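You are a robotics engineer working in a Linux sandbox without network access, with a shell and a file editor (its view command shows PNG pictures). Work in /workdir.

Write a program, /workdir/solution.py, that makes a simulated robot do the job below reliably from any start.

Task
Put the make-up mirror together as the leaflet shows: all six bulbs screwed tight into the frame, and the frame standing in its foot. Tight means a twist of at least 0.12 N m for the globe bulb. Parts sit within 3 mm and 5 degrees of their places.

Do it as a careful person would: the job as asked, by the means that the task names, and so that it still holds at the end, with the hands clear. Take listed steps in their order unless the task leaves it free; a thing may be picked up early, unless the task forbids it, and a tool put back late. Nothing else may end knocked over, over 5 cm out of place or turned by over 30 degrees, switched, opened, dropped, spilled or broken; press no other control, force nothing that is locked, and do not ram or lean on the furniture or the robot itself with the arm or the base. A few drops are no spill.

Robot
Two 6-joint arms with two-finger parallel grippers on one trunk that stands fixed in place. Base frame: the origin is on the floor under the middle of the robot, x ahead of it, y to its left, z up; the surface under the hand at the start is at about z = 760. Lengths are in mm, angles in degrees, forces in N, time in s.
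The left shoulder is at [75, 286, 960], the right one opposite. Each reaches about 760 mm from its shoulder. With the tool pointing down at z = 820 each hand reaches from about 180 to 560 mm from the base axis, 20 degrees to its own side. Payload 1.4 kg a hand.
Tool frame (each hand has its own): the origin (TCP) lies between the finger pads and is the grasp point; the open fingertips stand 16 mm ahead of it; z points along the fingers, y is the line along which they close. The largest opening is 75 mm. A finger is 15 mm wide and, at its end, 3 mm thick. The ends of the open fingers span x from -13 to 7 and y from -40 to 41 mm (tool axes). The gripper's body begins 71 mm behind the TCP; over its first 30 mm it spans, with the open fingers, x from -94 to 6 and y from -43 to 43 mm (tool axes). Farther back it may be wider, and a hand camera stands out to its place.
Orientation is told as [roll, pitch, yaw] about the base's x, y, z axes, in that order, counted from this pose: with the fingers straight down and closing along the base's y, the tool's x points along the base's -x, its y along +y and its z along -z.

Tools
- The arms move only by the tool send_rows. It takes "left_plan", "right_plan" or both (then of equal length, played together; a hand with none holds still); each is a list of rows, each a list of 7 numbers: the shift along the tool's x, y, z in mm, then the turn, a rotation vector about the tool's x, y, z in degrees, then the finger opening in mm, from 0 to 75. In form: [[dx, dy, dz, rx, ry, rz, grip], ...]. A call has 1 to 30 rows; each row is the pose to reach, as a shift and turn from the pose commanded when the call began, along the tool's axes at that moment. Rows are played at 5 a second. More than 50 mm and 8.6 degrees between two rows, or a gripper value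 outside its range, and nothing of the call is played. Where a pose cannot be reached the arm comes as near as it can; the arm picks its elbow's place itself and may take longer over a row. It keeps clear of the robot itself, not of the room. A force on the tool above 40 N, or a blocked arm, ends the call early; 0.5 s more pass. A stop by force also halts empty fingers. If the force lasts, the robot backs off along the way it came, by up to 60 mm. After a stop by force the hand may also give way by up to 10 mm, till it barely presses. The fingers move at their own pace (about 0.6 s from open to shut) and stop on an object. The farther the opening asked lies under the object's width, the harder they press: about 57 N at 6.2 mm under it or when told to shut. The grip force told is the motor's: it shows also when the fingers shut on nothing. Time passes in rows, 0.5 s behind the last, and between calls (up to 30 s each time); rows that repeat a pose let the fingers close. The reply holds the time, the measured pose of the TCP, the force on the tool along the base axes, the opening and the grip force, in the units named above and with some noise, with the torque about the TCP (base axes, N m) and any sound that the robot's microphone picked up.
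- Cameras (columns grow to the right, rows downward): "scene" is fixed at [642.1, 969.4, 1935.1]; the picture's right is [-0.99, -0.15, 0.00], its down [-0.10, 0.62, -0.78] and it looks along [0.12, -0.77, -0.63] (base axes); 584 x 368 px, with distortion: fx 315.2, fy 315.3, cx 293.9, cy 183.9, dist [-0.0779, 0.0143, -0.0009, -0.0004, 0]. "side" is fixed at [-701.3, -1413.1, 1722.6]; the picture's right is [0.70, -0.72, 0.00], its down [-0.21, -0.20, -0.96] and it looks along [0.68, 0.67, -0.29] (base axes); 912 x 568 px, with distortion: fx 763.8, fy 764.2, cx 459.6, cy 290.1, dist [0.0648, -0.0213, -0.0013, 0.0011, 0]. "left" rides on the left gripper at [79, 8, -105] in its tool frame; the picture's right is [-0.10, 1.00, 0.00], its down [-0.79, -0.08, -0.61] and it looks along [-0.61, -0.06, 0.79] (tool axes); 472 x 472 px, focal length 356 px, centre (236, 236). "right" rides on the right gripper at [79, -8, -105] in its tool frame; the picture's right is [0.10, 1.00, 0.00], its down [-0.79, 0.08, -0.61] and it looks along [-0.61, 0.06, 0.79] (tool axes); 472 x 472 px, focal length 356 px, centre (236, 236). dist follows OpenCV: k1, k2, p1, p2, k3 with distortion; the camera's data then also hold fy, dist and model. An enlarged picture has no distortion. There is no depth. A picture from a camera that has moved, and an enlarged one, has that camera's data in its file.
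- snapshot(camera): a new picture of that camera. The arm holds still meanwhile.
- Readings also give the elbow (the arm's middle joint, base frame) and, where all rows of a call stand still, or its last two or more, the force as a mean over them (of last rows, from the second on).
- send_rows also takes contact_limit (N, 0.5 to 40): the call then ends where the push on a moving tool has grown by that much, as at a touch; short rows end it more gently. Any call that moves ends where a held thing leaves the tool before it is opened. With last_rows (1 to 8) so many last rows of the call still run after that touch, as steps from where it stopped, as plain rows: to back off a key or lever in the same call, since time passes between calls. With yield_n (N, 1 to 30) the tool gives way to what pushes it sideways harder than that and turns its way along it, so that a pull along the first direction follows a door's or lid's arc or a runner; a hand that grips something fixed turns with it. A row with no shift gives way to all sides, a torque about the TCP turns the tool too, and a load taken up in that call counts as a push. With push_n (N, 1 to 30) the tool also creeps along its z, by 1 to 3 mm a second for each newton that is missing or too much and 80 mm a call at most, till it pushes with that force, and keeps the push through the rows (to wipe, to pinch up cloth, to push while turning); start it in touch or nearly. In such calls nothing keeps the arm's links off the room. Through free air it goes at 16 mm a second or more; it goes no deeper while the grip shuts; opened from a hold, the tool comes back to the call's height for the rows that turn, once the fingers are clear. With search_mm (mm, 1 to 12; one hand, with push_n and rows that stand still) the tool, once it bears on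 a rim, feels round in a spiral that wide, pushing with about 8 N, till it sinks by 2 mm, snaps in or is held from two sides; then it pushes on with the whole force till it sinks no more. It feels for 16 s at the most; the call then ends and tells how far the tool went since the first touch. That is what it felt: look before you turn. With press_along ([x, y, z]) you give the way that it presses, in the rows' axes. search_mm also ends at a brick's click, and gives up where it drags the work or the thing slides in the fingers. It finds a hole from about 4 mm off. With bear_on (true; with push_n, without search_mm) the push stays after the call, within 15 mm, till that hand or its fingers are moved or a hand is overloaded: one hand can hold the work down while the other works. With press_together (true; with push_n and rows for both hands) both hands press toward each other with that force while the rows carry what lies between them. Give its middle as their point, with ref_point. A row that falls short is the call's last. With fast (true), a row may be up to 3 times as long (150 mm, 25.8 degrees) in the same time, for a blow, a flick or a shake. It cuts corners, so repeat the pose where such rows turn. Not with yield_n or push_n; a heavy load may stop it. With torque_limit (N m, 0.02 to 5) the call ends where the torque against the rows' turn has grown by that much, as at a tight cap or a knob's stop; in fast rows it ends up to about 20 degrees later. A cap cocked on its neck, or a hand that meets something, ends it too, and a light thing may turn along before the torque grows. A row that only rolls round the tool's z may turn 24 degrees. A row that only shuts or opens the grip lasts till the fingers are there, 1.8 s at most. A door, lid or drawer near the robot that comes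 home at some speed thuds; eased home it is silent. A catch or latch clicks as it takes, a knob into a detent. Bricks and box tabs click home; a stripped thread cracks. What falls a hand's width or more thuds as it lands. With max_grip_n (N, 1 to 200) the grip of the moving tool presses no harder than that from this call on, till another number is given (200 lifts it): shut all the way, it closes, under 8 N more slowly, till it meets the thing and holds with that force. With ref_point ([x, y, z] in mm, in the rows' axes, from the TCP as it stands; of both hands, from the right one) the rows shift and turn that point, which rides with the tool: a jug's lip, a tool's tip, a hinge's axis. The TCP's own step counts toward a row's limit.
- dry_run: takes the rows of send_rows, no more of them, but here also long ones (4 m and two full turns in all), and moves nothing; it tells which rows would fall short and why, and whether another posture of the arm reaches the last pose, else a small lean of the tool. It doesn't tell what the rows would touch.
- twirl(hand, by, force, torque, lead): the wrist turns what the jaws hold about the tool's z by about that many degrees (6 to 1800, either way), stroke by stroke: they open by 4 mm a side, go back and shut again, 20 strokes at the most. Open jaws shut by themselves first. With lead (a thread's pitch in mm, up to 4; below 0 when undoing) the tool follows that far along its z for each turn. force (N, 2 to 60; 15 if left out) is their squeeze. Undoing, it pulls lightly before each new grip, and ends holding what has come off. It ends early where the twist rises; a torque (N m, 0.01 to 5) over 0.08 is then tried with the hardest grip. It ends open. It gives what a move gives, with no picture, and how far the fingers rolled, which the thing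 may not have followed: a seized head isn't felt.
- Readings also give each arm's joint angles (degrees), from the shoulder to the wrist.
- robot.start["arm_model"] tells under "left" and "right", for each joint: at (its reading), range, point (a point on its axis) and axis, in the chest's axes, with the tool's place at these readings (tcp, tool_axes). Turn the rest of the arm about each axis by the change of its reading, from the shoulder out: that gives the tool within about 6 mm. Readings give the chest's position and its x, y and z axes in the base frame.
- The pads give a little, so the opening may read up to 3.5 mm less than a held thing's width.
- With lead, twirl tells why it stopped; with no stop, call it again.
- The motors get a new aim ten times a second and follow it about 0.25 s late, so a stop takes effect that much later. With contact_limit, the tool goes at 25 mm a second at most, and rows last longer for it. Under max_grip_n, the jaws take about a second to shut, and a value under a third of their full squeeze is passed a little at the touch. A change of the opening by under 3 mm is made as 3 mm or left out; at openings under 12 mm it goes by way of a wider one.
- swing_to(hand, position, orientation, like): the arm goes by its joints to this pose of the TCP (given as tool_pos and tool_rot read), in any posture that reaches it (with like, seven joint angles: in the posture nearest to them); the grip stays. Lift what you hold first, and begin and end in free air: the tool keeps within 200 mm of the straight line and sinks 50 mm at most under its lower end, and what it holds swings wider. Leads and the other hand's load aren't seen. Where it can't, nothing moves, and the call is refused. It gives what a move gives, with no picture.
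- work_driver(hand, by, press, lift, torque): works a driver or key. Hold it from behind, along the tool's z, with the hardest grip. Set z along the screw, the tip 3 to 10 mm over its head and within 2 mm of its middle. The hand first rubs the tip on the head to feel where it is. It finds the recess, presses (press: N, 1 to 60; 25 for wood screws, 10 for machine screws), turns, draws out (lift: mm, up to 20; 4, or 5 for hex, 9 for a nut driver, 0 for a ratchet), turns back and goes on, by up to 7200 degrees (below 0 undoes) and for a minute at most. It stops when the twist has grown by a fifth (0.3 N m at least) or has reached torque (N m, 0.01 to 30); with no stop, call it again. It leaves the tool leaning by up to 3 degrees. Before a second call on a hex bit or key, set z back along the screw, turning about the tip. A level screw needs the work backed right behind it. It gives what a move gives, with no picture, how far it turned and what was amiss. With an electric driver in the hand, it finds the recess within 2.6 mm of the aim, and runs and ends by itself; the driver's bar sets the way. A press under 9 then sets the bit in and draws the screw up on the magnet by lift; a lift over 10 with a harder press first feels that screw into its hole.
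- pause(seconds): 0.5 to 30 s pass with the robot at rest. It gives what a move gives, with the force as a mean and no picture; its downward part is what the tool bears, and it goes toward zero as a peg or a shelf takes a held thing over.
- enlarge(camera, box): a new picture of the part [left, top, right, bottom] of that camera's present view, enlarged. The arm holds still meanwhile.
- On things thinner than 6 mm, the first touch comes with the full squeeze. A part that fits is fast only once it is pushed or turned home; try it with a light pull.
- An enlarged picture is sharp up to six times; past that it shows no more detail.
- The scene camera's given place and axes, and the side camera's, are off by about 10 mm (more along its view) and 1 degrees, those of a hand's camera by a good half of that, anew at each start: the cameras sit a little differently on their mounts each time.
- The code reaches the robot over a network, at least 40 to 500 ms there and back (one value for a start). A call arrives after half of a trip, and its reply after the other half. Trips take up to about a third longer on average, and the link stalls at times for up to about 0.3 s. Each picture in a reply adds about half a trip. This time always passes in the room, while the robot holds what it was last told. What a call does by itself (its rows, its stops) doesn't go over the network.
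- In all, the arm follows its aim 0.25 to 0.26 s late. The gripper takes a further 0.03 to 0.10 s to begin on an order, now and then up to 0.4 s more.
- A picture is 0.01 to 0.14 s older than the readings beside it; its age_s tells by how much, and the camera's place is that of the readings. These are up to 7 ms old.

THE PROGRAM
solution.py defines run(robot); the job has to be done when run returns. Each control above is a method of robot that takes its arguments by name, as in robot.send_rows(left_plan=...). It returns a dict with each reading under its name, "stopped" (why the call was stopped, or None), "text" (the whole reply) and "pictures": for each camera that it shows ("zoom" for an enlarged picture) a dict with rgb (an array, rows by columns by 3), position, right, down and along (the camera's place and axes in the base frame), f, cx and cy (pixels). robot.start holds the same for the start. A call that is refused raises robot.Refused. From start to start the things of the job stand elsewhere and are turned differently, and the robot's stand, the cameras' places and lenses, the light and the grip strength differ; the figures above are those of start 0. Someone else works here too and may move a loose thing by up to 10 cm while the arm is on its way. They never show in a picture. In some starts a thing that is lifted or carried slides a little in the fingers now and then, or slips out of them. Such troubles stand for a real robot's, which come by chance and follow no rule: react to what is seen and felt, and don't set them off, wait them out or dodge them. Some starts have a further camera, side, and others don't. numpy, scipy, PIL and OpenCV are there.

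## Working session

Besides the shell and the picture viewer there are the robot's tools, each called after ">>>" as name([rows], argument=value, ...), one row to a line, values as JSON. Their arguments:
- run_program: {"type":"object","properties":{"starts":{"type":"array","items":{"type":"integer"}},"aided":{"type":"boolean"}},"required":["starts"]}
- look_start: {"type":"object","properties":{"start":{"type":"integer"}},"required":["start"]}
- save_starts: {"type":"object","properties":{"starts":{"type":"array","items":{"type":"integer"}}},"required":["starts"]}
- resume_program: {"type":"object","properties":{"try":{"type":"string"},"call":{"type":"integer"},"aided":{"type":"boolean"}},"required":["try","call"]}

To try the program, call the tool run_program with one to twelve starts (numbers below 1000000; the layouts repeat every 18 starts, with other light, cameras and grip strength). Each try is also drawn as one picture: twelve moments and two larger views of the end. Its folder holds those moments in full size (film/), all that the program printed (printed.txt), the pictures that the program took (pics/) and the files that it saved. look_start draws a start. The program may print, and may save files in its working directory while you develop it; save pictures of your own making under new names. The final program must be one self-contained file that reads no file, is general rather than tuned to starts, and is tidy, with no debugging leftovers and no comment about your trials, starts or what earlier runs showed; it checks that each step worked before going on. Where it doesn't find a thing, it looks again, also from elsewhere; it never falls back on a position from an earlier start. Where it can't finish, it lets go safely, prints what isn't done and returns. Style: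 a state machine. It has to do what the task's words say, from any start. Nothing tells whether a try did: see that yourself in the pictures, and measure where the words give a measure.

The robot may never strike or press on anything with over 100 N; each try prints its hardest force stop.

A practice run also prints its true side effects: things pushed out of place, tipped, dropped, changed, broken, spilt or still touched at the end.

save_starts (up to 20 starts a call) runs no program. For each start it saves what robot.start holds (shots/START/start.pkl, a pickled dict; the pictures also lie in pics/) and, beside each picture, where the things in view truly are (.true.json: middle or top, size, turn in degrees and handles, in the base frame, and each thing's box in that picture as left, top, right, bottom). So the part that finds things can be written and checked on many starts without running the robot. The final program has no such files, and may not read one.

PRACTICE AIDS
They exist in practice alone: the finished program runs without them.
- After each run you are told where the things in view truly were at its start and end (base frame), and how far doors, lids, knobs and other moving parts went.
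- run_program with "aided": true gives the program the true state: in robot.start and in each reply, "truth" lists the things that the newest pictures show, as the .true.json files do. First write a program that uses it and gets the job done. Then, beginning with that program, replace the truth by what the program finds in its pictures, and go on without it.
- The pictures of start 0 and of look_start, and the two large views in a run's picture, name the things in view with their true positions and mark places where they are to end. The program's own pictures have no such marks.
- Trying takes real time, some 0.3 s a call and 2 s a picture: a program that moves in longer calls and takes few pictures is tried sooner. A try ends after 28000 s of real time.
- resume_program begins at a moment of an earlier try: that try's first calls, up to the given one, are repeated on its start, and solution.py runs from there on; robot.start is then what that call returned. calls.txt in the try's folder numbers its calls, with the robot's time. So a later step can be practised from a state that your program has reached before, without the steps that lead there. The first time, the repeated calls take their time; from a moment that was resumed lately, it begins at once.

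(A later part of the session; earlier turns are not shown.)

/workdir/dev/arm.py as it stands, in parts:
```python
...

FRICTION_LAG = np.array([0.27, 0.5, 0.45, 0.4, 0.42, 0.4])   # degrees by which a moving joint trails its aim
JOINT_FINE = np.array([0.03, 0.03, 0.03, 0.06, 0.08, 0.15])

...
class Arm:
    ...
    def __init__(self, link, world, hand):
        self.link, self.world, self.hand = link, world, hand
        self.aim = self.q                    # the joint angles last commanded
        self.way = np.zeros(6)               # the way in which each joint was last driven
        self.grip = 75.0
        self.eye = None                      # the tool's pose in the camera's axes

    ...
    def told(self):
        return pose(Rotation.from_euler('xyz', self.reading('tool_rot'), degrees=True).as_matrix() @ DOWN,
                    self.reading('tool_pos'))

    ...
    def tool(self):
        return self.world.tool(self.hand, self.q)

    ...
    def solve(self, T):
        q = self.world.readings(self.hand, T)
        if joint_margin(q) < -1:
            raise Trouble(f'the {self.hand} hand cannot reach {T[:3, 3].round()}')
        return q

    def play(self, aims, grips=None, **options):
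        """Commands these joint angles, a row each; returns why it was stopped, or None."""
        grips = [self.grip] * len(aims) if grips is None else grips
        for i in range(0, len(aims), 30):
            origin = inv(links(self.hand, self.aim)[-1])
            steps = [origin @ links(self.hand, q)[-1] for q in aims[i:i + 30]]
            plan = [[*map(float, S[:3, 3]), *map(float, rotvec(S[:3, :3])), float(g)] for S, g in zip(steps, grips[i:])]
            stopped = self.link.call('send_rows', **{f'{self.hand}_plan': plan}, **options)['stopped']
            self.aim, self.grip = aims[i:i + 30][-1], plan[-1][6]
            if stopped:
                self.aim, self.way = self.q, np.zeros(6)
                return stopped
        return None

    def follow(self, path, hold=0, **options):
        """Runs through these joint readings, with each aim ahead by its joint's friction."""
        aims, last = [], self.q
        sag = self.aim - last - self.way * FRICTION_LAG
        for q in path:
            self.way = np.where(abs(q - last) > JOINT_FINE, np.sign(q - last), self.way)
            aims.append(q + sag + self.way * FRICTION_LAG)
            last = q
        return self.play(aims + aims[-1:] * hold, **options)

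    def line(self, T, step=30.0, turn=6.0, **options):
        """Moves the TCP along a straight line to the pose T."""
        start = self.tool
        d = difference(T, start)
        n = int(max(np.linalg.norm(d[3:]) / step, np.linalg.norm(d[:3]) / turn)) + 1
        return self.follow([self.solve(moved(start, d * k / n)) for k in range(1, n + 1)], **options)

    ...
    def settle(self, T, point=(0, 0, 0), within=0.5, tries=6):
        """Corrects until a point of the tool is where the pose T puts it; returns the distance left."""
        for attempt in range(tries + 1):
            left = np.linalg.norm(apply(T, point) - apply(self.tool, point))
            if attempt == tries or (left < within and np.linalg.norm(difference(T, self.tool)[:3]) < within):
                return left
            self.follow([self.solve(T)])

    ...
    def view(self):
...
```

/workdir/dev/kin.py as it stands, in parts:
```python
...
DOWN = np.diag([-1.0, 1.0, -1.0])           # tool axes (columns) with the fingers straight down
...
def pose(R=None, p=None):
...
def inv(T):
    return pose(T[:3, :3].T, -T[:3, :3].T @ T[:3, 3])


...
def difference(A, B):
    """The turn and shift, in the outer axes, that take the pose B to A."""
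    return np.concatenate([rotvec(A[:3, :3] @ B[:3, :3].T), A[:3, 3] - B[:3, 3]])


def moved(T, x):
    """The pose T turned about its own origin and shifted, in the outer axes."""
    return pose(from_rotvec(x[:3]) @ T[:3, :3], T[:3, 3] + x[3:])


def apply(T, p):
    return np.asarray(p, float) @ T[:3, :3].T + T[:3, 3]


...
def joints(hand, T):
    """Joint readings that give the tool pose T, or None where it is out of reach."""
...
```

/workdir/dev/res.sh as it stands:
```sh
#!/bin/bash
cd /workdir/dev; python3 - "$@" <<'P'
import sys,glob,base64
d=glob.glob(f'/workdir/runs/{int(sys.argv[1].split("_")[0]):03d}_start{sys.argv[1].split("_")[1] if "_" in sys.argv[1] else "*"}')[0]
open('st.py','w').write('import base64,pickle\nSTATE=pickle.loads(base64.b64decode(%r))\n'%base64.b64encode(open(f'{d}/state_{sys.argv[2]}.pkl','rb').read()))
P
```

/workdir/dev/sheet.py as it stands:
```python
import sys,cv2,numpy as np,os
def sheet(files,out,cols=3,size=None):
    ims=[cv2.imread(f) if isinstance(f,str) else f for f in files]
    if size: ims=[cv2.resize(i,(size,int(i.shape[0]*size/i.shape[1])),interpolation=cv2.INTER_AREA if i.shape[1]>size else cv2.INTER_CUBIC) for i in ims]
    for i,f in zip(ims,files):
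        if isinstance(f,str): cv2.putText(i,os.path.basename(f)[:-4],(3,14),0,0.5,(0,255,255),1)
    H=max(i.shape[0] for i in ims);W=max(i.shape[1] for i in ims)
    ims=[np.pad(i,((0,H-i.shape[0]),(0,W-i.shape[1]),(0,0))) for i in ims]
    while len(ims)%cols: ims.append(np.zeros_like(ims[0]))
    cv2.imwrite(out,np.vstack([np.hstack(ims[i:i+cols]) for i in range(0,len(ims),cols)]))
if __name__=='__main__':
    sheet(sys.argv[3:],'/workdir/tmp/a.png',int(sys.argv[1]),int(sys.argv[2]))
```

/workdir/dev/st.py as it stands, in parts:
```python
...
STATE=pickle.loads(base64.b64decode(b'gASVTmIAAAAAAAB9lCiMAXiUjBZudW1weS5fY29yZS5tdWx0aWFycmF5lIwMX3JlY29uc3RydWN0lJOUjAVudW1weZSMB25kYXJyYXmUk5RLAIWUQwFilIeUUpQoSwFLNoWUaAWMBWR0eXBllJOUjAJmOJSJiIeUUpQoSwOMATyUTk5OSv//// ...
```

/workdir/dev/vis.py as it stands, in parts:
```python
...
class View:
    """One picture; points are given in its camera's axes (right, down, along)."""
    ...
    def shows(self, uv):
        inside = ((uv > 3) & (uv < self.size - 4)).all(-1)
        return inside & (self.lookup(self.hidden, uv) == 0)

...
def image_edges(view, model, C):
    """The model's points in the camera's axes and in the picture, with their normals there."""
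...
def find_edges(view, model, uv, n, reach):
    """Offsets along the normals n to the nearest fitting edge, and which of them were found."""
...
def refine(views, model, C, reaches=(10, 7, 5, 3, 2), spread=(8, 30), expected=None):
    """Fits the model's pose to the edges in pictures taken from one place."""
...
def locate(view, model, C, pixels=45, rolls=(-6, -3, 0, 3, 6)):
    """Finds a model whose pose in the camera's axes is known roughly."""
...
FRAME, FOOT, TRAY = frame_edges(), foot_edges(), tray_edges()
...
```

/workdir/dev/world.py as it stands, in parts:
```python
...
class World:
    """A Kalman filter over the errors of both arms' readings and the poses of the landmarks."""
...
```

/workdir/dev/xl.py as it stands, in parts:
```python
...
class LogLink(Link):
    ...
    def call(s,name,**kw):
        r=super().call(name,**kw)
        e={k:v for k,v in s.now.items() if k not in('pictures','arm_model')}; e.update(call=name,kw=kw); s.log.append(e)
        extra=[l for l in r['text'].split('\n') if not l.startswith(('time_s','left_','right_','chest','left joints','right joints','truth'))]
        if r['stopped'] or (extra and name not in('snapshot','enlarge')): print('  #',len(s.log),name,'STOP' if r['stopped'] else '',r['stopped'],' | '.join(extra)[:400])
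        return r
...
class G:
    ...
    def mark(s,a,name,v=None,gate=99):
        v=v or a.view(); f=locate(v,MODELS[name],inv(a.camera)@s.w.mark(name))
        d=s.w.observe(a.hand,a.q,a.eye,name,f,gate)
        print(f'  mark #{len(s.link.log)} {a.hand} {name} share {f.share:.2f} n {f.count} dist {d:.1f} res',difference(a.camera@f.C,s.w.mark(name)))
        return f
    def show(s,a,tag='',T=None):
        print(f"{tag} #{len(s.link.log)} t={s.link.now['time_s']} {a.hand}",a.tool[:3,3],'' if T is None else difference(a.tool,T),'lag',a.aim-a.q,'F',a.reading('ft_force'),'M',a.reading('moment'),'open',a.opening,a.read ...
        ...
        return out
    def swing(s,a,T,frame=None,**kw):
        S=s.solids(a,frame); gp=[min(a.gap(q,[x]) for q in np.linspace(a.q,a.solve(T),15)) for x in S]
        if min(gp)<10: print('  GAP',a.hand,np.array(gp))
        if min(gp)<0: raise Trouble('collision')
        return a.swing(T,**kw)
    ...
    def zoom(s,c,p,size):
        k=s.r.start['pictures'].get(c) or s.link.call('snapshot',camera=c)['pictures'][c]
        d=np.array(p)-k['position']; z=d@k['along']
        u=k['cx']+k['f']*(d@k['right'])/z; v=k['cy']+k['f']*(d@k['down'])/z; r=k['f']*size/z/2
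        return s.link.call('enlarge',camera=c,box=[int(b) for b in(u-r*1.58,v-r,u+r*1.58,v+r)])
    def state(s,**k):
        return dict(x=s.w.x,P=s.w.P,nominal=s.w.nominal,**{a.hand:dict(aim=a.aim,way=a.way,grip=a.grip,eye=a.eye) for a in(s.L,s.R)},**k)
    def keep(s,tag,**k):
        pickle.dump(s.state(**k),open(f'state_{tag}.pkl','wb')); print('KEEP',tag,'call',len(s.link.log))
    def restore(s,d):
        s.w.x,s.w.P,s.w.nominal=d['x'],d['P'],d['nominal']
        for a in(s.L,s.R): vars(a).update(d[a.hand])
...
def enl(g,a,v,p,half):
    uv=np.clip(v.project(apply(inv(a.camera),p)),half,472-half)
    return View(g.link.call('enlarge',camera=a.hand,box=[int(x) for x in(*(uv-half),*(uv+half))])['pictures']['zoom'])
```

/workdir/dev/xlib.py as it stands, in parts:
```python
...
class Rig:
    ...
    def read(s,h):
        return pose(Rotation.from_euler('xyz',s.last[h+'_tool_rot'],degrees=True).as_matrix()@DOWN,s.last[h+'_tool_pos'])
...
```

View /workdir/tmp/a.png

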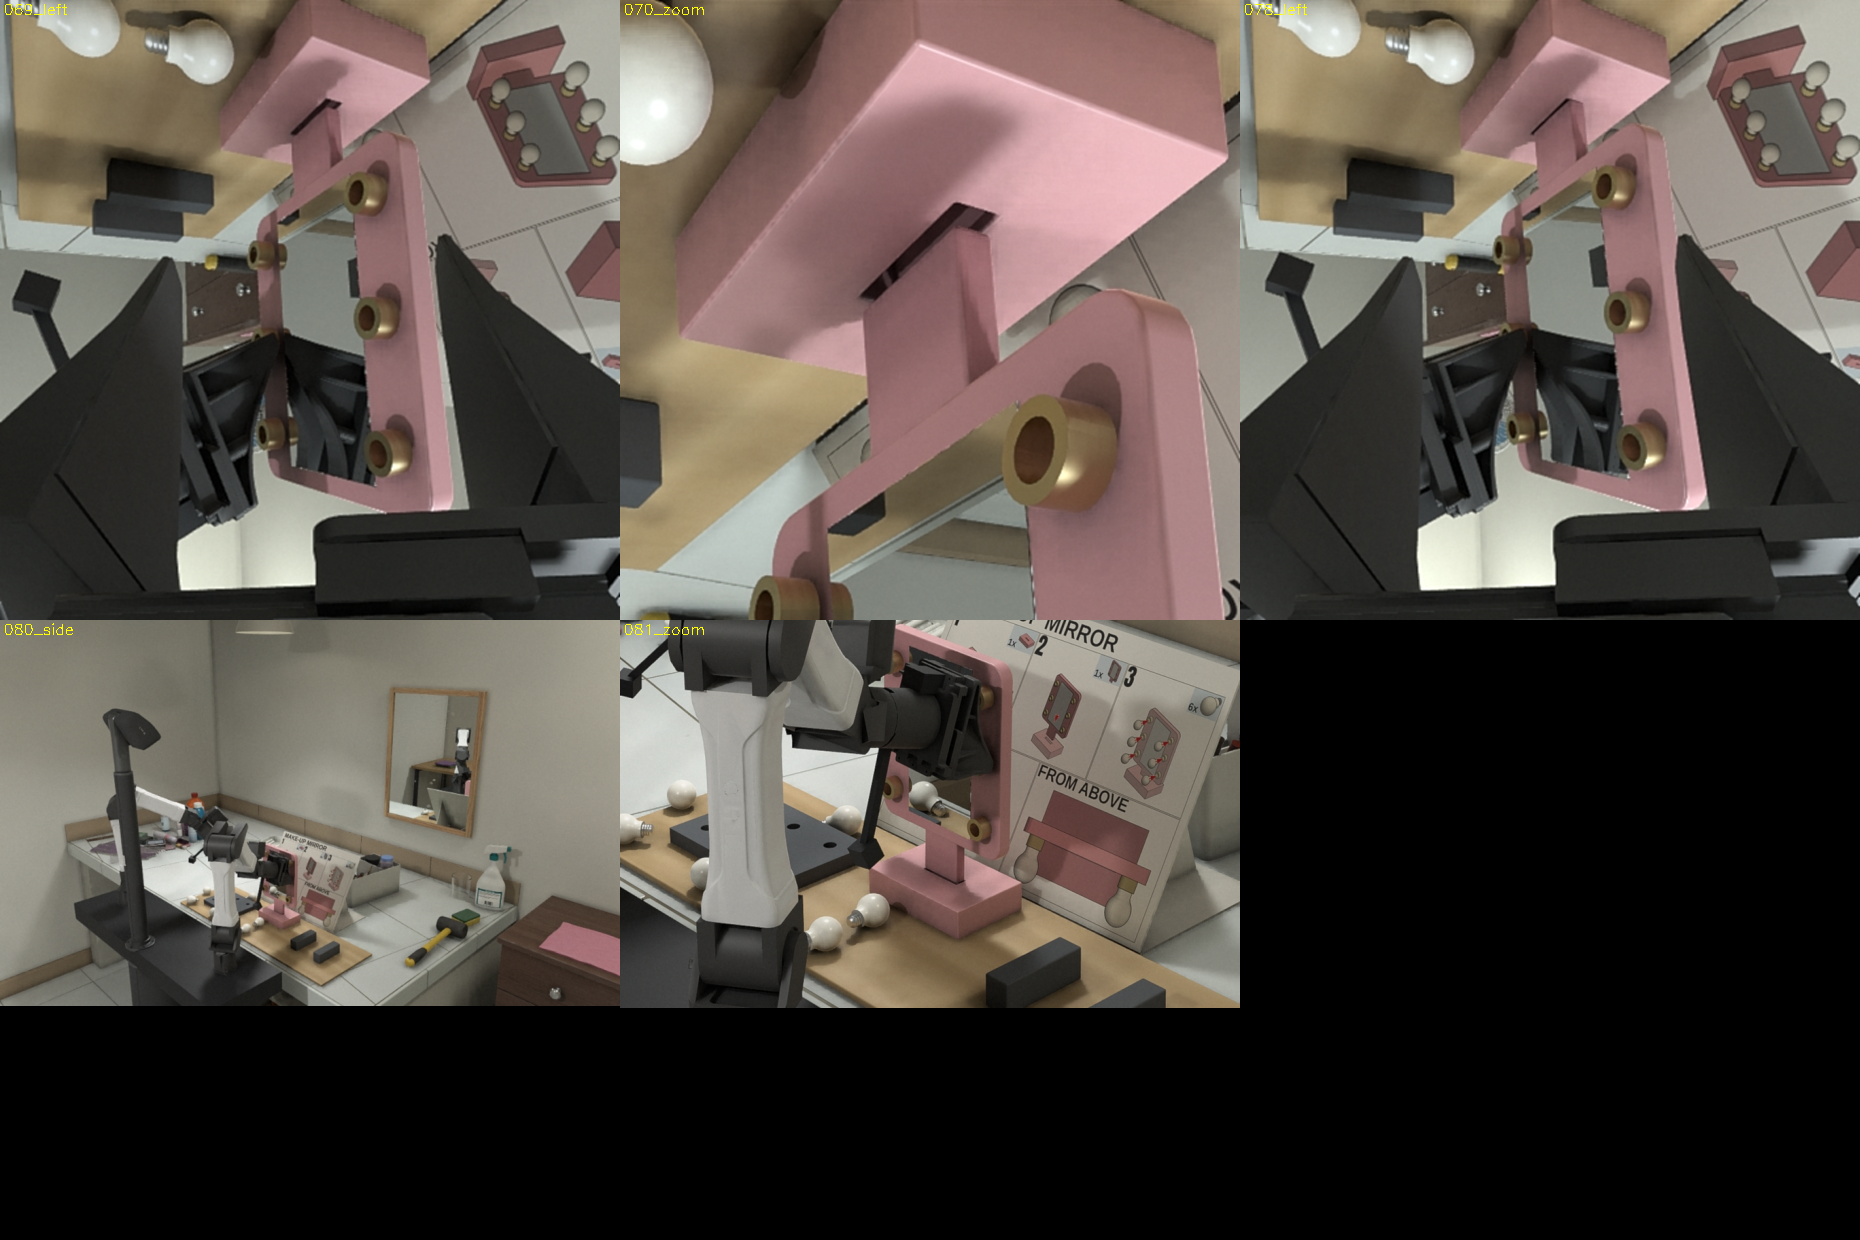

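```bash
cd /workdir/dev && cat > lib.py <<'E'
import json,glob,pickle,time,sys
for f in('kin','vis','space','world','arm','xl'): exec(open(f'/workdir/dev/{f}.py').read())
def rundir(r):
    r=str(r); return glob.glob(f'/workdir/runs/{int(r.split("_")[0]):03d}_start{r.split("_")[1] if "_" in r else "*"}')[0]
def load(f):
    d=json.load(open(f[:-4]+'.json')); d['rgb']=cv2.imread(f)[:,:,::-1]; return View(d)
def toolpose(d,h): return pose(Rotation.from_euler('xyz',d[h+'_tool_rot'],degrees=True).as_matrix()@DOWN,d[h+'_tool_pos'])
def pics(r):
    d=rundir(r); L=pickle.load(open(d+'/log.pkl','rb'))
    f=sorted([x for x in glob.glob(d+'/pics/*.png') if '/000_' not in x],key=lambda x:int(x.split('/')[-1].split('_')[0]))
    S=[(i+1,e) for i,e in enumerate(L) if e['call'] in('snapshot','enlarge')]
    return {i:(x,e) for x,(i,e) in zip(f[-len(S):],S)}
def draw(v,M,C,k=2):
    im=cv2.resize(v.rgb.astype(np.uint8)[:,:,::-1],None,fx=k,fy=k,interpolation=cv2.INTER_CUBIC)
    _,uv,n=image_edges(v,M,C); off,ok=find_edges(v,M,uv,n,2); ok&=abs(off)<1.2
    for p,o,s in zip(uv,ok,v.shows(uv)): cv2.circle(im,tuple(np.clip((p*k+(k-1)/2)*8,-1e5,1e5).astype(int)),10,(0,255,0) if o else (0,0,255) if s else (255,0,0),-1,cv2.LINE_AA,3)
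    return im
from sheet import sheet
E
cat > t1.py <<'E'
from lib import *
P=pics(8); st=pickle.load(open(rundir(8)+'/state_over.pkl','rb')); w=World(); w.x,w.P,w.nominal=st['x'],st['P'],st['nominal']; eye=st['left']['eye']
print(w.x[:18],w.x[18:36])
ims=[]
for i in(14,16,18,20,22,39,42):
    f,e=P[i]; q=joints('left',toolpose(e,'left')); v=load(f); cam=w.tool('left',q)@inv(eye)
    o=locate(v,FOOT,inv(cam)@w.mark('foot')); print(i,e['time_s'],q,difference(cam@o.C,w.mark('foot')),o.C[:3,3],np.sqrt(np.diag(o.covariance)),json.load(open(f[:-4]+'.json')).get('age_s'))
    if i in(22,39): ims.append(draw(v,FOOT,o.C,4)[:700,500:1500])
sheet(ims,'../tmp/a.png',2)
E
python3 t1.py
```

```text
[ 0.34 -0.15  0.8   2.46 -1.27 -1.31  0.05 -0.86  0.32 10.54  5.81 -6.58 -0.35 -0.25  0.19 -0.56 -0.22 -0.22] [ 0.02  0.92  0.12 -0.13 -0.63 -0.17 -0.11 -1.19 -0.06 -0.39 -2.28 -1.34 -0.04 -0.05 -0.15  1.65  0.22 -1.22]
14 22.1 [ 33.85  19.3   97.2   31.    75.67 -21.65] [-0.04 -0.07  0.1   0.15  0.63 -1.71] [   1.15 -111.74  288.44] [0.2  0.19 0.21 0.12 0.18 0.49] 0.035
16 24.6 [ 50.11  26.57  82.7   42.4  104.72  28.  ] [-0.13  0.25  0.03 -0.77  0.18  0.48] [  -3.27 -115.55  280.73] [0.26 0.29 0.17 0.12 0.16 0.46] 0.034
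18 26.9 [41.64 50.78 35.01 75.77 88.43 -6.5 ] [ 0.17 -0.01 -0.04  0.2   0.58  0.79] [  -0.35 -119.62  284.44] [0.31 0.29 0.23 0.13 0.18 0.42] 0.023
20 29.2 [ 26.39  18.4  106.88  17.5   61.66 -32.21] [ 0.02 -0.17  0.   -0.05 -0.07 -0.13] [  -4.83 -119.62  271.74] [0.17 0.15 0.21 0.11 0.18 0.46] 0.033
22 30.8 [ 30.62  -5.82 121.51  20.    73.76 -16.36] [-0.03  0.03 -0.09  0.54 -2.32  0.51] [  -0.95 -168.9   339.37] [0.3  0.28 0.23 0.18 0.38 0.85] 0.033
39 57.5 [ 30.77  -6.01 122.06  20.03  73.93 -16.23] [ 0.13  0.02  0.04 -1.13 -0.06 -2.42] [   0.99 -167.94  339.85] [0.4  0.32 0.26 0.2  0.41 0.95] 0.049
42 59.7 [ 44.99  -8.98 123.8   17.36  93.91   5.43] [-0.18 -0.1  -0.13  1.4  -0.23 -2.74] [  -0.28 -181.05  333.02] [0.39 0.49 0.25 0.21 0.43 0.91] 0.022
```

View /workdir/tmp/a.png

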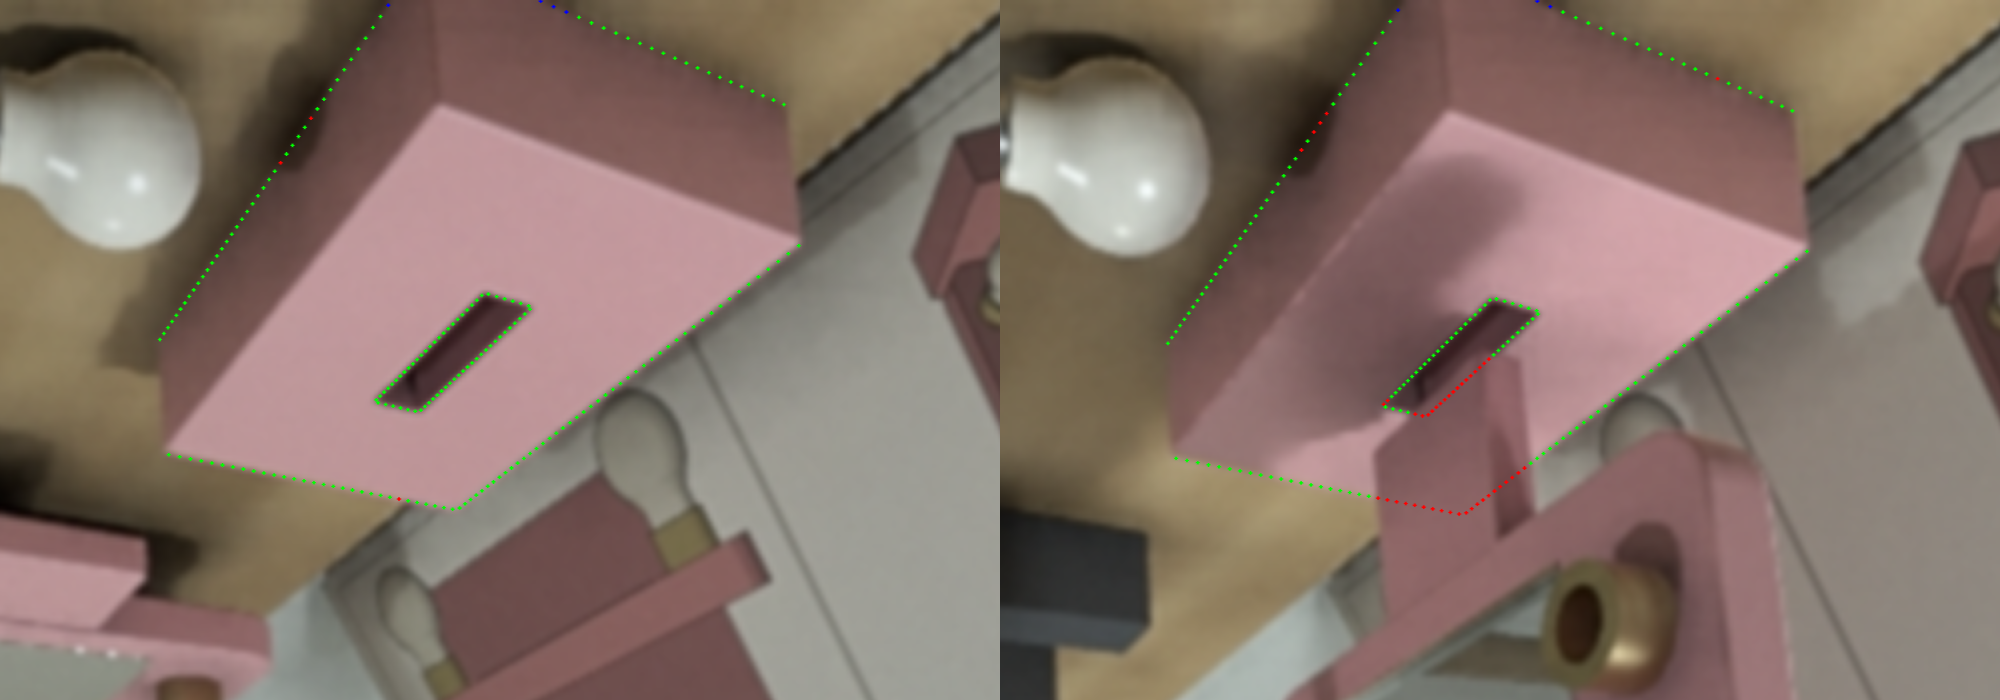

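```bash
cd /workdir/dev && cat > t1.py <<'E'
from lib import *
L=pickle.load(open(rundir(8)+'/log.pkl','rb'))
for i in list(range(20,42)):
    e=L[i]; print(i+1,e['call'],e['time_s'],e['left_tool_pos'],joints('left',toolpose(e,'left')),e['left_ft_force'])
for i in list(range(10,22)):
    e=L[i]; print(i+1,e['call'],e['time_s'],e['right_tool_pos'],joints('right',toolpose(e,'right')),e['right_ft_force'])
E
python3 t1.py
```

```text
21 send_rows 30.8 [365.5, 79.0, 971.3] [ 30.62  -5.82 121.51  20.    73.76 -16.36] [7.6, -2.2, 2.7]
22 snapshot 30.8 [365.5, 79.0, 971.3] [ 30.62  -5.82 121.51  20.    73.76 -16.36] [7.6, -2.2, 2.7]
23 send_rows 33.5 [364.0, 79.8, 969.0] [ 30.66  -5.81 121.81  20.1   73.86 -16.31] [3.7, -1.4, 0.0]
24 snapshot 33.5 [364.0, 79.8, 969.0] [ 30.66  -5.81 121.81  20.1   73.86 -16.31] [3.7, -1.4, 0.0]
25 send_rows 35.5 [363.9, 79.8, 969.0] [ 30.67  -5.83 121.83  20.1   73.86 -16.3 ] [3.5, -1.5, 1.1]
26 snapshot 35.5 [363.9, 79.8, 969.0] [ 30.67  -5.83 121.83  20.1   73.86 -16.3 ] [3.5, -1.5, 1.1]
27 send_rows 37.5 [363.8, 79.8, 968.9] [ 30.68  -5.85 121.87  20.08  73.87 -16.29] [3.5, -0.5, 0.7]
28 send_rows 38.4 [363.8, 79.8, 968.9] [ 30.68  -5.85 121.87  20.08  73.87 -16.29] [3.1, -1.8, 0.5]
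29 send_rows 39.2 [363.7, 79.8, 968.9] [ 30.69  -5.87 121.88  20.08  73.88 -16.29] [3.7, -1.0, -0.2]
30 send_rows 40.8 [363.7, 79.8, 968.9] [ 30.69  -5.87 121.88  20.08  73.88 -16.29] [3.4, -0.2, 0.5]
31 snapshot 40.8 [363.7, 79.8, 968.9] [ 30.69  -5.87 121.88  20.08  73.88 -16.29] [3.4, -0.2, 0.5]
32 send_rows 42.7 [363.6, 79.8, 968.8] [ 30.7   -5.88 121.92  20.05  73.88 -16.28] [3.1, -0.4, 0.4]
33 send_rows 46.1 [363.3, 79.8, 968.9] [ 30.73  -5.95 121.96  20.08  73.9  -16.26] [3.4, -1.1, 0.6]
34 send_rows 52.5 [363.1, 79.8, 968.8] [ 30.75  -5.98 122.01  20.05  73.92 -16.24] [3.2, 0.2, 0.2]
35 send_rows 54.8 [363.0, 79.9, 968.8] [ 30.75  -6.01 122.04  20.06  73.91 -16.25] [2.4, -1.7, 0.6]
36 send_rows 55.8 [363.0, 79.8, 968.8] [ 30.76  -6.   122.03  20.05  73.93 -16.23] [3.4, 0.0, 0.2]
37 send_rows 56.6 [363.0, 79.8, 968.8] [ 30.76  -6.   122.03  20.05  73.93 -16.23] [2.6, -1.1, -0.3]
38 send_rows 57.5 [362.9, 79.8, 968.7] [ 30.77  -6.01 122.06  20.03  73.93 -16.23] [3.3, -1.1, -0.1]
39 snapshot 57.5 [362.9, 79.8, 968.7] [ 30.77  -6.01 122.06  20.03  73.93 -16.23] [3.3, -1.1, -0.1]
40 enlarge 57.5 [362.9, 79.8, 968.7] [ 30.77  -6.01 122.06  20.03  73.93 -16.23] [3.3, -1.1, -0.1]
41 send_rows 59.7 [330.2, 40.0, 978.6] [ 44.99  -8.98 123.8   17.36  93.91   5.43] [5.8, -3.3, 2.2]
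42 snapshot 59.7 [330.2, 40.0, 978.6] [ 44.99  -8.98 123.8   17.36  93.91   5.43] [5.8, -3.3, 2.2]
11 send_rows 18.4 [383.0, -288.3, 968.1] [ 0.43 11.78 93.18 69.18 98.4  50.47] [-6.7, -0.2, -3.6]
12 snapshot 18.4 [383.0, -288.3, 968.1] [ 0.43 11.78 93.18 69.18 98.4  50.47] [-6.7, -0.2, -3.6]
13 send_rows 22.1 [383.1, -288.8, 969.1] [ 0.34 11.79 92.94 69.4  98.39 50.38] [-3.7, -0.1, -1.6]
14 snapshot 22.1 [383.1, -288.8, 969.1] [ 0.34 11.79 92.94 69.4  98.39 50.38] [-3.7, -0.1, -1.6]
15 send_rows 24.6 [383.2, -288.9, 969.2] [ 0.33 11.81 92.89 69.42 98.39 50.37] [-3.9, 0.0, -1.3]
16 snapshot 24.6 [383.2, -288.9, 969.2] [ 0.33 11.81 92.89 69.42 98.39 50.37] [-3.9, 0.0, -1.3]
17 send_rows 26.9 [383.3, -288.9, 969.2] [ 0.32 11.84 92.86 69.44 98.4  50.46] [-2.8, 0.3, -0.9]
18 snapshot 26.9 [383.3, -288.9, 969.2] [ 0.32 11.84 92.86 69.44 98.4  50.46] [-2.8, 0.3, -0.9]
19 send_rows 29.2 [383.4, -288.9, 969.3] [ 0.36 11.8  92.88 69.4  98.48 50.5 ] [-3.2, -0.4, -1.7]
20 snapshot 29.2 [383.4, -288.9, 969.3] [ 0.36 11.8  92.88 69.4  98.48 50.5 ] [-3.2, -0.4, -1.7]
21 send_rows 30.8 [383.4, -288.8, 969.3] [ 0.38 11.8  92.88 69.39 98.47 50.42] [-1.8, 0.0, -2.4]
22 snapshot 30.8 [383.4, -288.8, 969.3] [ 0.38 11.8  92.88 69.39 98.47 50.42] [-1.8, 0.0, -2.4]
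```

```bash
cd /workdir/dev && sed -i 's/def follow(self, path, hold=0, \*\*options)/def follow(self, path, hold=3, **options)/' arm.py && sed -n '1,3p;36,42p;60,62p' ../runs/009_start0/calls.txt; ./res.sh 8 over; cat > e4.py <<'E'
def main(g):
    L,R,w=g.L,g.R,g.w
    g.restore(STATE); H=STATE['H']
    TIP=pose(None,(0,0,-150))
    def see():
        nonlocal H
        v=L.view(); z=enl(g,L,v,w.mark('foot')[:3,3]+[0,0,45],90)
        f=locate(v,FRAME,inv(L.camera)@R.tool@H); o=locate(v,FOOT,inv(L.camera)@w.mark('foot'))
        f2=refine([v,z],FRAME,f.C,(4,3,2,2)); o2=refine([v,z],FOOT,o.C,(4,3,2,2))
        print('seen',f'{f.share:.2f} {o.share:.2f}',difference(inv(o.C)@f.C@TIP,pose(None,(0,0,32))),'zoom',difference(inv(o2.C)@f2.C@TIP,pose(None,(0,0,32))))
        H=inv(R.tool)@w.mark('foot')@inv(o2.C)@f2.C
    def at(h,x=0): return w.mark('foot')@pose(None,(x,0,182+h))@inv(H)
    for h in(10,6):
        see(); R.line(at(h),step=4)
        for i in range(4):
            print('   ',difference(R.tool@H@TIP,at(h)@H@TIP),R.q-R.solve(at(h)),R.aim-R.q); R.follow([R.solve(at(h))])
    see(); R.settle(at(3,2),apply(H,(0,0,-150)),within=.6,tries=3); g.show(R,'at',at(3))
    g.keep('hover',H=H)
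    r=g.link.call('send_rows',right_plan=[[0,0,0,0,0,0,0]]*5,push_n=8,search_mm=5,press_along=[float(x) for x in R.told[:3,:3].T@-Z])
    g.show(R,'search',at(0))
    see()
    g.keep('in',H=H)
    g.zoom('side',w.mark('foot')[:3,3]+[0,0,100],400)
E
./mk.sh kin.py vis.py space.py world.py arm.py xl.py st.py e4.py
```

```text
1 0.1 s snapshot
2 0.9 s snapshot
3 3.7 s send_rows
36 55.8 s send_rows
37 56.6 s send_rows
38 57.5 s send_rows
39 57.6 s snapshot
40 57.9 s enlarge
41 59.6 s send_rows
42 60.4 s send_rows
60 72.9 s send_rows
61 73.7 s send_rows
62 74.8 s send_rows
```

>>> resume_program(try="008_start0", call=38, aided=true)

```text
start 0: the program ran to its end; ended at 94 s after 24 calls; force stops 0; side effects: glam frame is still touched; picture: runs/010_start0/film.png
truly, at the start (base frame, mm): pink mirror frame middle [415.0, -308.0, 818.0], turned 180.0 degrees; globe bulb middle [417.0, 321.0, 782.0], turned 10.0 degrees; globe bulb middle [315.0, 122.0, 783.0], turned -58.0 degrees; globe bulb middle [320.0, 279.0, 785.0], turned 38.0 degrees; globe bulb middle [499.0, 134.0, 783.0], turned 52.0 degrees; globe bulb middle [381.0, -57.0, 786.0], turned 96.0 degrees; globe bulb middle [317.0, -59.0, 786.0], turned -93.0 degrees; mirror kit board middle [415.0, -70.0, 782.0], turned -90.0 degrees; pink mirror foot middle [475.0, -70.0, 785.0], turned -90.0 degrees; mirror kit leaflet middle [643.0, -70.0, 893.0], turned -90.0 degrees
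truly, at the end (base frame, mm): pink mirror frame middle [502.0, -61.0, 895.0], turned -91.0 degrees; globe bulb middle [417.0, 321.0, 782.0], turned 10.0 degrees; globe bulb middle [315.0, 122.0, 783.0], turned -58.0 degrees; globe bulb middle [320.0, 279.0, 785.0], turned 38.0 degrees; globe bulb middle [499.0, 134.0, 783.0], turned 52.0 degrees; globe bulb middle [381.0, -57.0, 786.0], turned 96.0 degrees; globe bulb middle [317.0, -59.0, 786.0], turned -93.0 degrees; pink mirror foot middle [475.0, -70.0, 785.0], turned -90.0 degrees; mirror kit board middle [415.0, -70.0, 782.0], turned -90.0 degrees; mirror kit leaflet middle [643.0, -70.0, 893.0], turned -90.0 degrees; eye pencil middle [769.0, -168.0, 835.0], turned -89.0 degrees; lipstick cap middle [787.0, -69.0, 816.0], turned 172.0 degrees; lip crayon middle [794.0, -167.0, 827.0], turned -91.0 degrees; lipstick cap middle [788.0, -44.0, 806.0], turned 174.0 degrees; blusher brush middle [814.0, -171.0, 833.0], turned -89.0 degrees; lipstick cap middle [812.0, -47.0, 808.0], turned 169.0 degrees
seen 0.74 0.78 [-0.49  1.18 -0.17 -5.5   0.59 11.9 ] zoom [-0.58  1.16 -0.13 -5.35  1.04 12.39]
    [-0.39 -0.16 -0.17 -0.49 -1.87  0.8 ] [ 0.2  -0.33  0.11  0.16  0.5  -0.26] [-0.47 -0.25 -0.62 -4.24 -0.33  0.47]
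    [-0.03  0.32 -0.03 -1.35 -0.37 -2.05] [-0.03  0.12  0.07  0.18 -0.06  0.16] [-0.45 -0.37 -1.59 -4.42 -0.27  1.11]
    [ 0.04 -0.09  0.35  1.55  0.1   1.11] [-0.34  0.08 -0.2  -0.15 -0.63 -0.34] [-0.11 -1.45 -1.39 -4.27  0.36  0.65]
    [-0.09  0.02 -0.62  0.4  -1.56 -0.4 ] [ 0.13  0.04 -0.04  0.22  0.71  0.29] [ 0.31 -1.49 -0.44 -3.69  0.49  1.16]
seen 0.77 0.86 [-0.15 -0.09 -0.01  0.49 -1.99  9.58] zoom [-0.27 -0.2  -0.03  0.61 -1.57  9.63]
    [ 0.48 -0.26  0.33  0.33  2.31  2.39] [-0.09 -0.28  0.15 -0.3  -0.49  0.09] [-0.14 -0.21 -0.65 -3.95  0.01  1.46]
    [-0.02  0.39 -0.08 -2.2   0.26 -1.9 ] [0.15 0.04 0.01 0.44 0.12 0.31] [ 0.25 -0.25 -1.56 -3.59  0.74  1.15]
    [-0.41 -0.19  0.09  1.65 -1.72  0.67] [-0.12  0.08 -0.18 -0.13 -0.01 -0.58] [-0.16 -1.33 -1.39 -4.26 -0.09  0.92]
    [ 0.25  0.16  0.18 -1.32  2.38 -0.19] [ 0.16  0.02 -0.06  0.2  -0.13  0.31] [ 0.21 -1.35 -0.43 -3.66  0.05  1.41]
seen 0.74 0.76 [-0.13 -0.06 -0.54  0.94 -2.68  5.87] zoom [-0.08  0.14 -0.42  0.77 -1.55  6.19]
at #19 t=79.0 right [ 452.54 -137.02  958.93] [ 0.09 -0.18  0.45  2.03  2.68  0.53] lag [ 0.04 -1.35 -1.41 -4.24  0.04  0.87] F [0.1, 0.3, -5.5] M [-0.24, 0.09, 0.01] open 22.4 56.7
KEEP hover call 19
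  # 20 send_rows  None the right tool went since the first touch: [0.9, -6.6, -31.8]
search #20 t=92.4 right [ 475.95 -127.47  912.93] [  3.71  -9.37  -0.51  25.45  12.23 -42.47] lag [ -0.19 -18.08  -7.33  28.9   -1.8    2.46] F [3.3, -0.5, 0.8] M [-0.12, -0.06, -0.08] open 22.4 56.7
seen 0.68 0.85 [  3.37 -11.42  -1.05  57.65  16.78 -28.86] zoom [  3.23 -11.32  -1.07  57.96  16.01 -29.03]
KEEP in call 22
KEEP end call 24
```

```bash
cd /workdir/dev && cat > e5.py <<'E'
def main(g):
    L,R,w=g.L,g.R,g.w
    g.restore(STATE)
    R.line(moved(R.tool,[0,0,0,0,0,25]))
    out={}
    for a in(R,L):
        a0=a.aim.copy(); D=[]
        for k in list(range(0,25))+list(range(25,-25,-1))+list(range(-25,10)):
            a.play([a0+0.06*k]*2); D.append((a.aim.copy(),a.q))
        out[a.hand]=np.array(D)
    pickle.dump(out,open('stick.pkl','wb'))
E
./mk.sh kin.py vis.py space.py world.py arm.py xl.py st.py e5.py
cat > t1.py <<'E'
from lib import *
o=pickle.load(open(rundir(sys.argv[1])+'/stick.pkl','rb'))
im=np.full((700,1800,3),255,np.uint8)
for r,h in enumerate(o):
    D=o[h]
    for j in range(6):
        c=np.array([150+300*j,175+350*r]); a=D[:,0,j]-D[0,0,j]; q=D[:,1,j]-np.mean([D[:,1,j].max(),D[:,1,j].min()])
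        for k in(-1,-.5,0,.5,1): cv2.line(im,tuple(c+[-140,int(k*120)]),tuple(c+[140,int(k*120)]),(220,220,220))
        P=(c+np.c_[a*90,-q*120]).astype(int)
        cv2.polylines(im,[P],False,(0,0,0))
        for p in P: cv2.circle(im,tuple(p),1,(0,0,255),-1)
cv2.imwrite('../tmp/a.png',im)
E
```

```text
(no output)
```

>>> resume_program(try="008_start0", call=38)

```text
start 0: the program ran to its end; ended at 289 s after 221 calls; force stops 0; side effects: glam frame is still touched; picture: runs/011_start0/film.png
truly, at the start (base frame, mm): pink mirror frame middle [415.0, -308.0, 818.0], turned 180.0 degrees; globe bulb middle [417.0, 321.0, 782.0], turned 10.0 degrees; globe bulb middle [315.0, 122.0, 783.0], turned -58.0 degrees; globe bulb middle [320.0, 279.0, 785.0], turned 38.0 degrees; globe bulb middle [499.0, 134.0, 783.0], turned 52.0 degrees; globe bulb middle [381.0, -57.0, 786.0], turned 96.0 degrees; globe bulb middle [317.0, -59.0, 786.0], turned -93.0 degrees; mirror kit board middle [415.0, -70.0, 782.0], turned -90.0 degrees; pink mirror foot middle [475.0, -70.0, 785.0], turned -90.0 degrees; mirror kit leaflet middle [643.0, -70.0, 893.0], turned -90.0 degrees
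truly, at the end (base frame, mm): pink mirror frame middle [464.0, -71.0, 962.0], turned -90.0 degrees; globe bulb middle [417.0, 321.0, 782.0], turned 10.0 degrees; globe bulb middle [315.0, 122.0, 783.0], turned -58.0 degrees; globe bulb middle [320.0, 279.0, 785.0], turned 38.0 degrees; globe bulb middle [499.0, 134.0, 783.0], turned 52.0 degrees; globe bulb middle [381.0, -57.0, 786.0], turned 96.0 degrees; globe bulb middle [317.0, -59.0, 786.0], turned -93.0 degrees; pink mirror foot middle [475.0, -70.0, 785.0], turned -90.0 degrees; mirror kit board middle [415.0, -70.0, 782.0], turned -90.0 degrees; mirror kit leaflet middle [643.0, -70.0, 893.0], turned -90.0 degrees; eye pencil middle [769.0, -168.0, 835.0], turned -89.0 degrees; lip crayon middle [794.0, -167.0, 827.0], turned -91.0 degrees; lipstick cap middle [787.0, -69.0, 816.0], turned 172.0 degrees; blusher brush middle [814.0, -171.0, 833.0], turned -89.0 degrees; lipstick cap middle [788.0, -44.0, 806.0], turned 174.0 degrees; lipstick cap middle [812.0, -47.0, 808.0], turned 169.0 degrees
KEEP end call 221
```

```bash
cd /workdir/dev && python3 t1.py 11
```

```text
(no output)
```

View /workdir/tmp/a.png

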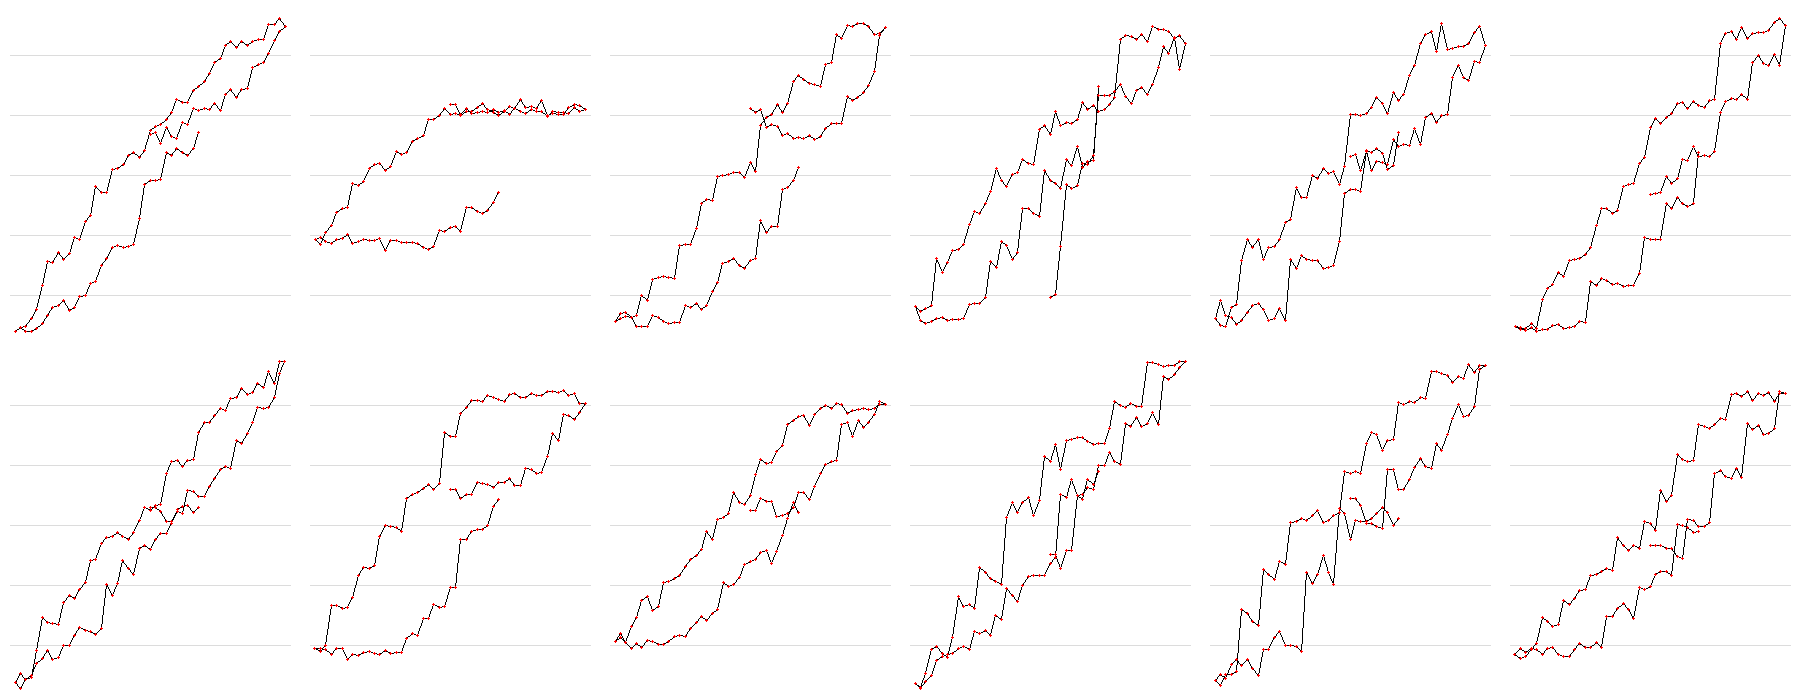

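```bash
cd /workdir/dev && python3 - <<'E'
s=open('arm.py').read()
a=s.index('    def follow('); b=s.index('    def swing(')
s=s[:a]+'''    def follow(self, path, hold=3, touching=False, **options):
        """Runs through these joint readings, each aim ahead by its joint's friction. In free air
        the arm's present sag is made up for; while touching, the sag found before stays."""
        if not touching:
            self.goal, self.sag = self.q, self.aim - self.q - self.way * FRICTION_LAG
        aims = []
        for q in path:
            self.way = np.clip(self.way + (q - self.goal) / JOINT_PLAY, -1, 1)
            self.goal = q
            aims.append(q + self.sag + self.way * FRICTION_LAG)
        return self.play(aims + aims[-1:] * hold, **options)

    def line(self, T, step=30.0, turn=6.0, touching=False, **options):
        """Moves the TCP along a straight line to the pose T."""
        start = self.world.tool(self.hand, self.goal if touching else self.q)
        return self.follow([self.solve(P) for P in between(start, T, step, turn)], touching=touching, **options)

'''+s[b:]
s=s.replace('''FRICTION_LAG = np.array([0.27, 0.5, 0.45, 0.4, 0.42, 0.4])''','''FRICTION_LAG = np.array([0.2, 0.5, 0.33, 0.25, 0.25, 0.27])''')
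s=s.replace('''JOINT_FINE = np.array([0.03, 0.03, 0.03, 0.06, 0.08, 0.15])''','''JOINT_PLAY = np.array([0.15, 0.15, 0.15, 0.3, 0.3, 0.4])    # a move this long takes up half of that''')
s=s.replace('''        self.way = np.zeros(6) ''','''        self.goal, self.sag = self.q, np.zeros(6)
        self.way = np.zeros(6) ''')
s=s.replace("self.aim, self.way = self.q, np.zeros(6)","self.aim, self.goal, self.way = self.q, self.q, np.zeros(6)")
open('arm.py','w').write(s)
s=open('kin.py').read()
s=s.replace('''def apply(T, p):''','''def between(A, B, step, turn):
    """Poses on the straight way from A to B, no farther apart than step (mm) and turn (degrees)."""
    d = difference(B, A)
    n = int(max(np.linalg.norm(d[3:]) / step, np.linalg.norm(d[:3]) / turn)) + 1
    return [moved(A, d * k / n) for k in range(1, n + 1)]


def apply(T, p):''')
open('kin.py','w').write(s)
s=open('xl.py').read()
s=s.replace("dict(aim=a.aim,way=a.way,","dict(aim=a.aim,goal=a.goal,sag=a.sag,way=a.way,")
open('xl.py','w').write(s)
E
cat > e5.py <<'E'
def main(g):
    global FRICTION_LAG
    L,R,w=g.L,g.R,g.w
    g.restore(STATE); H=STATE['H']
    R.line(moved(R.tool,[0,0,0,0,0,35])); L.line(moved(L.tool,[0,0,0,-10,60,0]))
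    rng=np.random.default_rng(0); F0=FRICTION_LAG.copy()
    for a,pt in((R,apply(H,(0,0,-150))),(L,(0,0,30))):
        T0=a.tool
        for name,fr,gain,n in(('plain',0,1,1),('fric',1,1,3),('fric.6',1,.6,3),('plain.7',0,.7,3)):
            E=[]
            for k in range(5):
                FRICTION_LAG=F0
                T=moved(T0,np.r_[0,0,0,rng.uniform(-12,12,3)]); a.line(T,step=8); e=[]
                FRICTION_LAG=F0*fr
                for i in range(6):
                    e.append(np.linalg.norm(apply(a.tool,pt)-apply(T,pt)))
                    if i<5: a.follow(list(np.linspace(a.q,a.q+gain*(a.solve(T)-a.q),n+1)[1:]),hold=2)
                E.append(e)
            E=np.array(E); print(a.hand,name,'rms',np.sqrt((E**2).mean(0)),'best',E.min(1))
E
./mk.sh kin.py vis.py space.py world.py arm.py xl.py st.py e5.py
```

```text
(no output)
```

>>> resume_program(try="008_start0", call=38)

```text
start 0: the program ran to its end; ended at 441 s after 242 calls; force stops 0; side effects: glam frame is still touched; picture: runs/012_start0/film.png
truly, at the start (base frame, mm): pink mirror frame middle [415.0, -308.0, 818.0], turned 180.0 degrees; globe bulb middle [417.0, 321.0, 782.0], turned 10.0 degrees; globe bulb middle [315.0, 122.0, 783.0], turned -58.0 degrees; globe bulb middle [320.0, 279.0, 785.0], turned 38.0 degrees; globe bulb middle [499.0, 134.0, 783.0], turned 52.0 degrees; globe bulb middle [381.0, -57.0, 786.0], turned 96.0 degrees; globe bulb middle [317.0, -59.0, 786.0], turned -93.0 degrees; mirror kit board middle [415.0, -70.0, 782.0], turned -90.0 degrees; pink mirror foot middle [475.0, -70.0, 785.0], turned -90.0 degrees; mirror kit leaflet middle [643.0, -70.0, 893.0], turned -90.0 degrees
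truly, at the end (base frame, mm): pink mirror frame middle [475.0, -78.0, 956.0], turned -90.0 degrees; globe bulb middle [417.0, 321.0, 782.0], turned 10.0 degrees; globe bulb middle [315.0, 122.0, 783.0], turned -58.0 degrees; globe bulb middle [320.0, 279.0, 785.0], turned 38.0 degrees; globe bulb middle [499.0, 134.0, 783.0], turned 52.0 degrees; globe bulb middle [381.0, -57.0, 786.0], turned 96.0 degrees; globe bulb middle [317.0, -59.0, 786.0], turned -93.0 degrees; pink mirror foot middle [475.0, -70.0, 785.0], turned -90.0 degrees; mirror kit leaflet middle [643.0, -70.0, 893.0], turned -90.0 degrees; mirror kit board middle [415.0, -70.0, 782.0], turned -90.0 degrees; eye pencil middle [769.0, -168.0, 835.0], turned -89.0 degrees; lip crayon middle [794.0, -167.0, 827.0], turned -91.0 degrees; lipstick cap middle [787.0, -69.0, 816.0], turned 172.0 degrees; blusher brush middle [814.0, -171.0, 833.0], turned -89.0 degrees; lipstick cap middle [788.0, -44.0, 806.0], turned 174.0 degrees; lipstick cap middle [812.0, -47.0, 808.0], turned 169.0 degrees
right plain rms [5.26 3.43 2.58 2.47 2.42 2.72] best [0.96 2.37 1.32 1.31 1.56]
right fric rms [5.09 2.18 3.11 1.43 1.7  2.04] best [1.46 0.85 1.16 0.68 0.6 ]
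right fric.6 rms [2.95 1.53 0.95 1.21 1.29 1.3 ] best [0.72 0.28 0.86 0.34 0.78]
right plain.7 rms [6.97 1.92 2.24 2.35 2.18 2.1 ] best [1.16 1.33 1.35 1.17 0.74]
left plain rms [3.44 1.46 1.33 1.61 1.04 0.93] best [0.56 0.54 0.48 0.97 0.77]
left fric rms [4.35 1.69 1.81 1.82 2.25 2.31] best [0.47 1.24 0.61 1.   1.75]
left fric.6 rms [3.52 2.53 1.96 1.36 1.28 1.78] best [0.59 0.83 1.06 0.29 0.65]
left plain.7 rms [3.47 1.91 1.2  0.98 0.95 0.93] best [0.75 0.4  0.73 1.01 0.46]
KEEP end call 242
```

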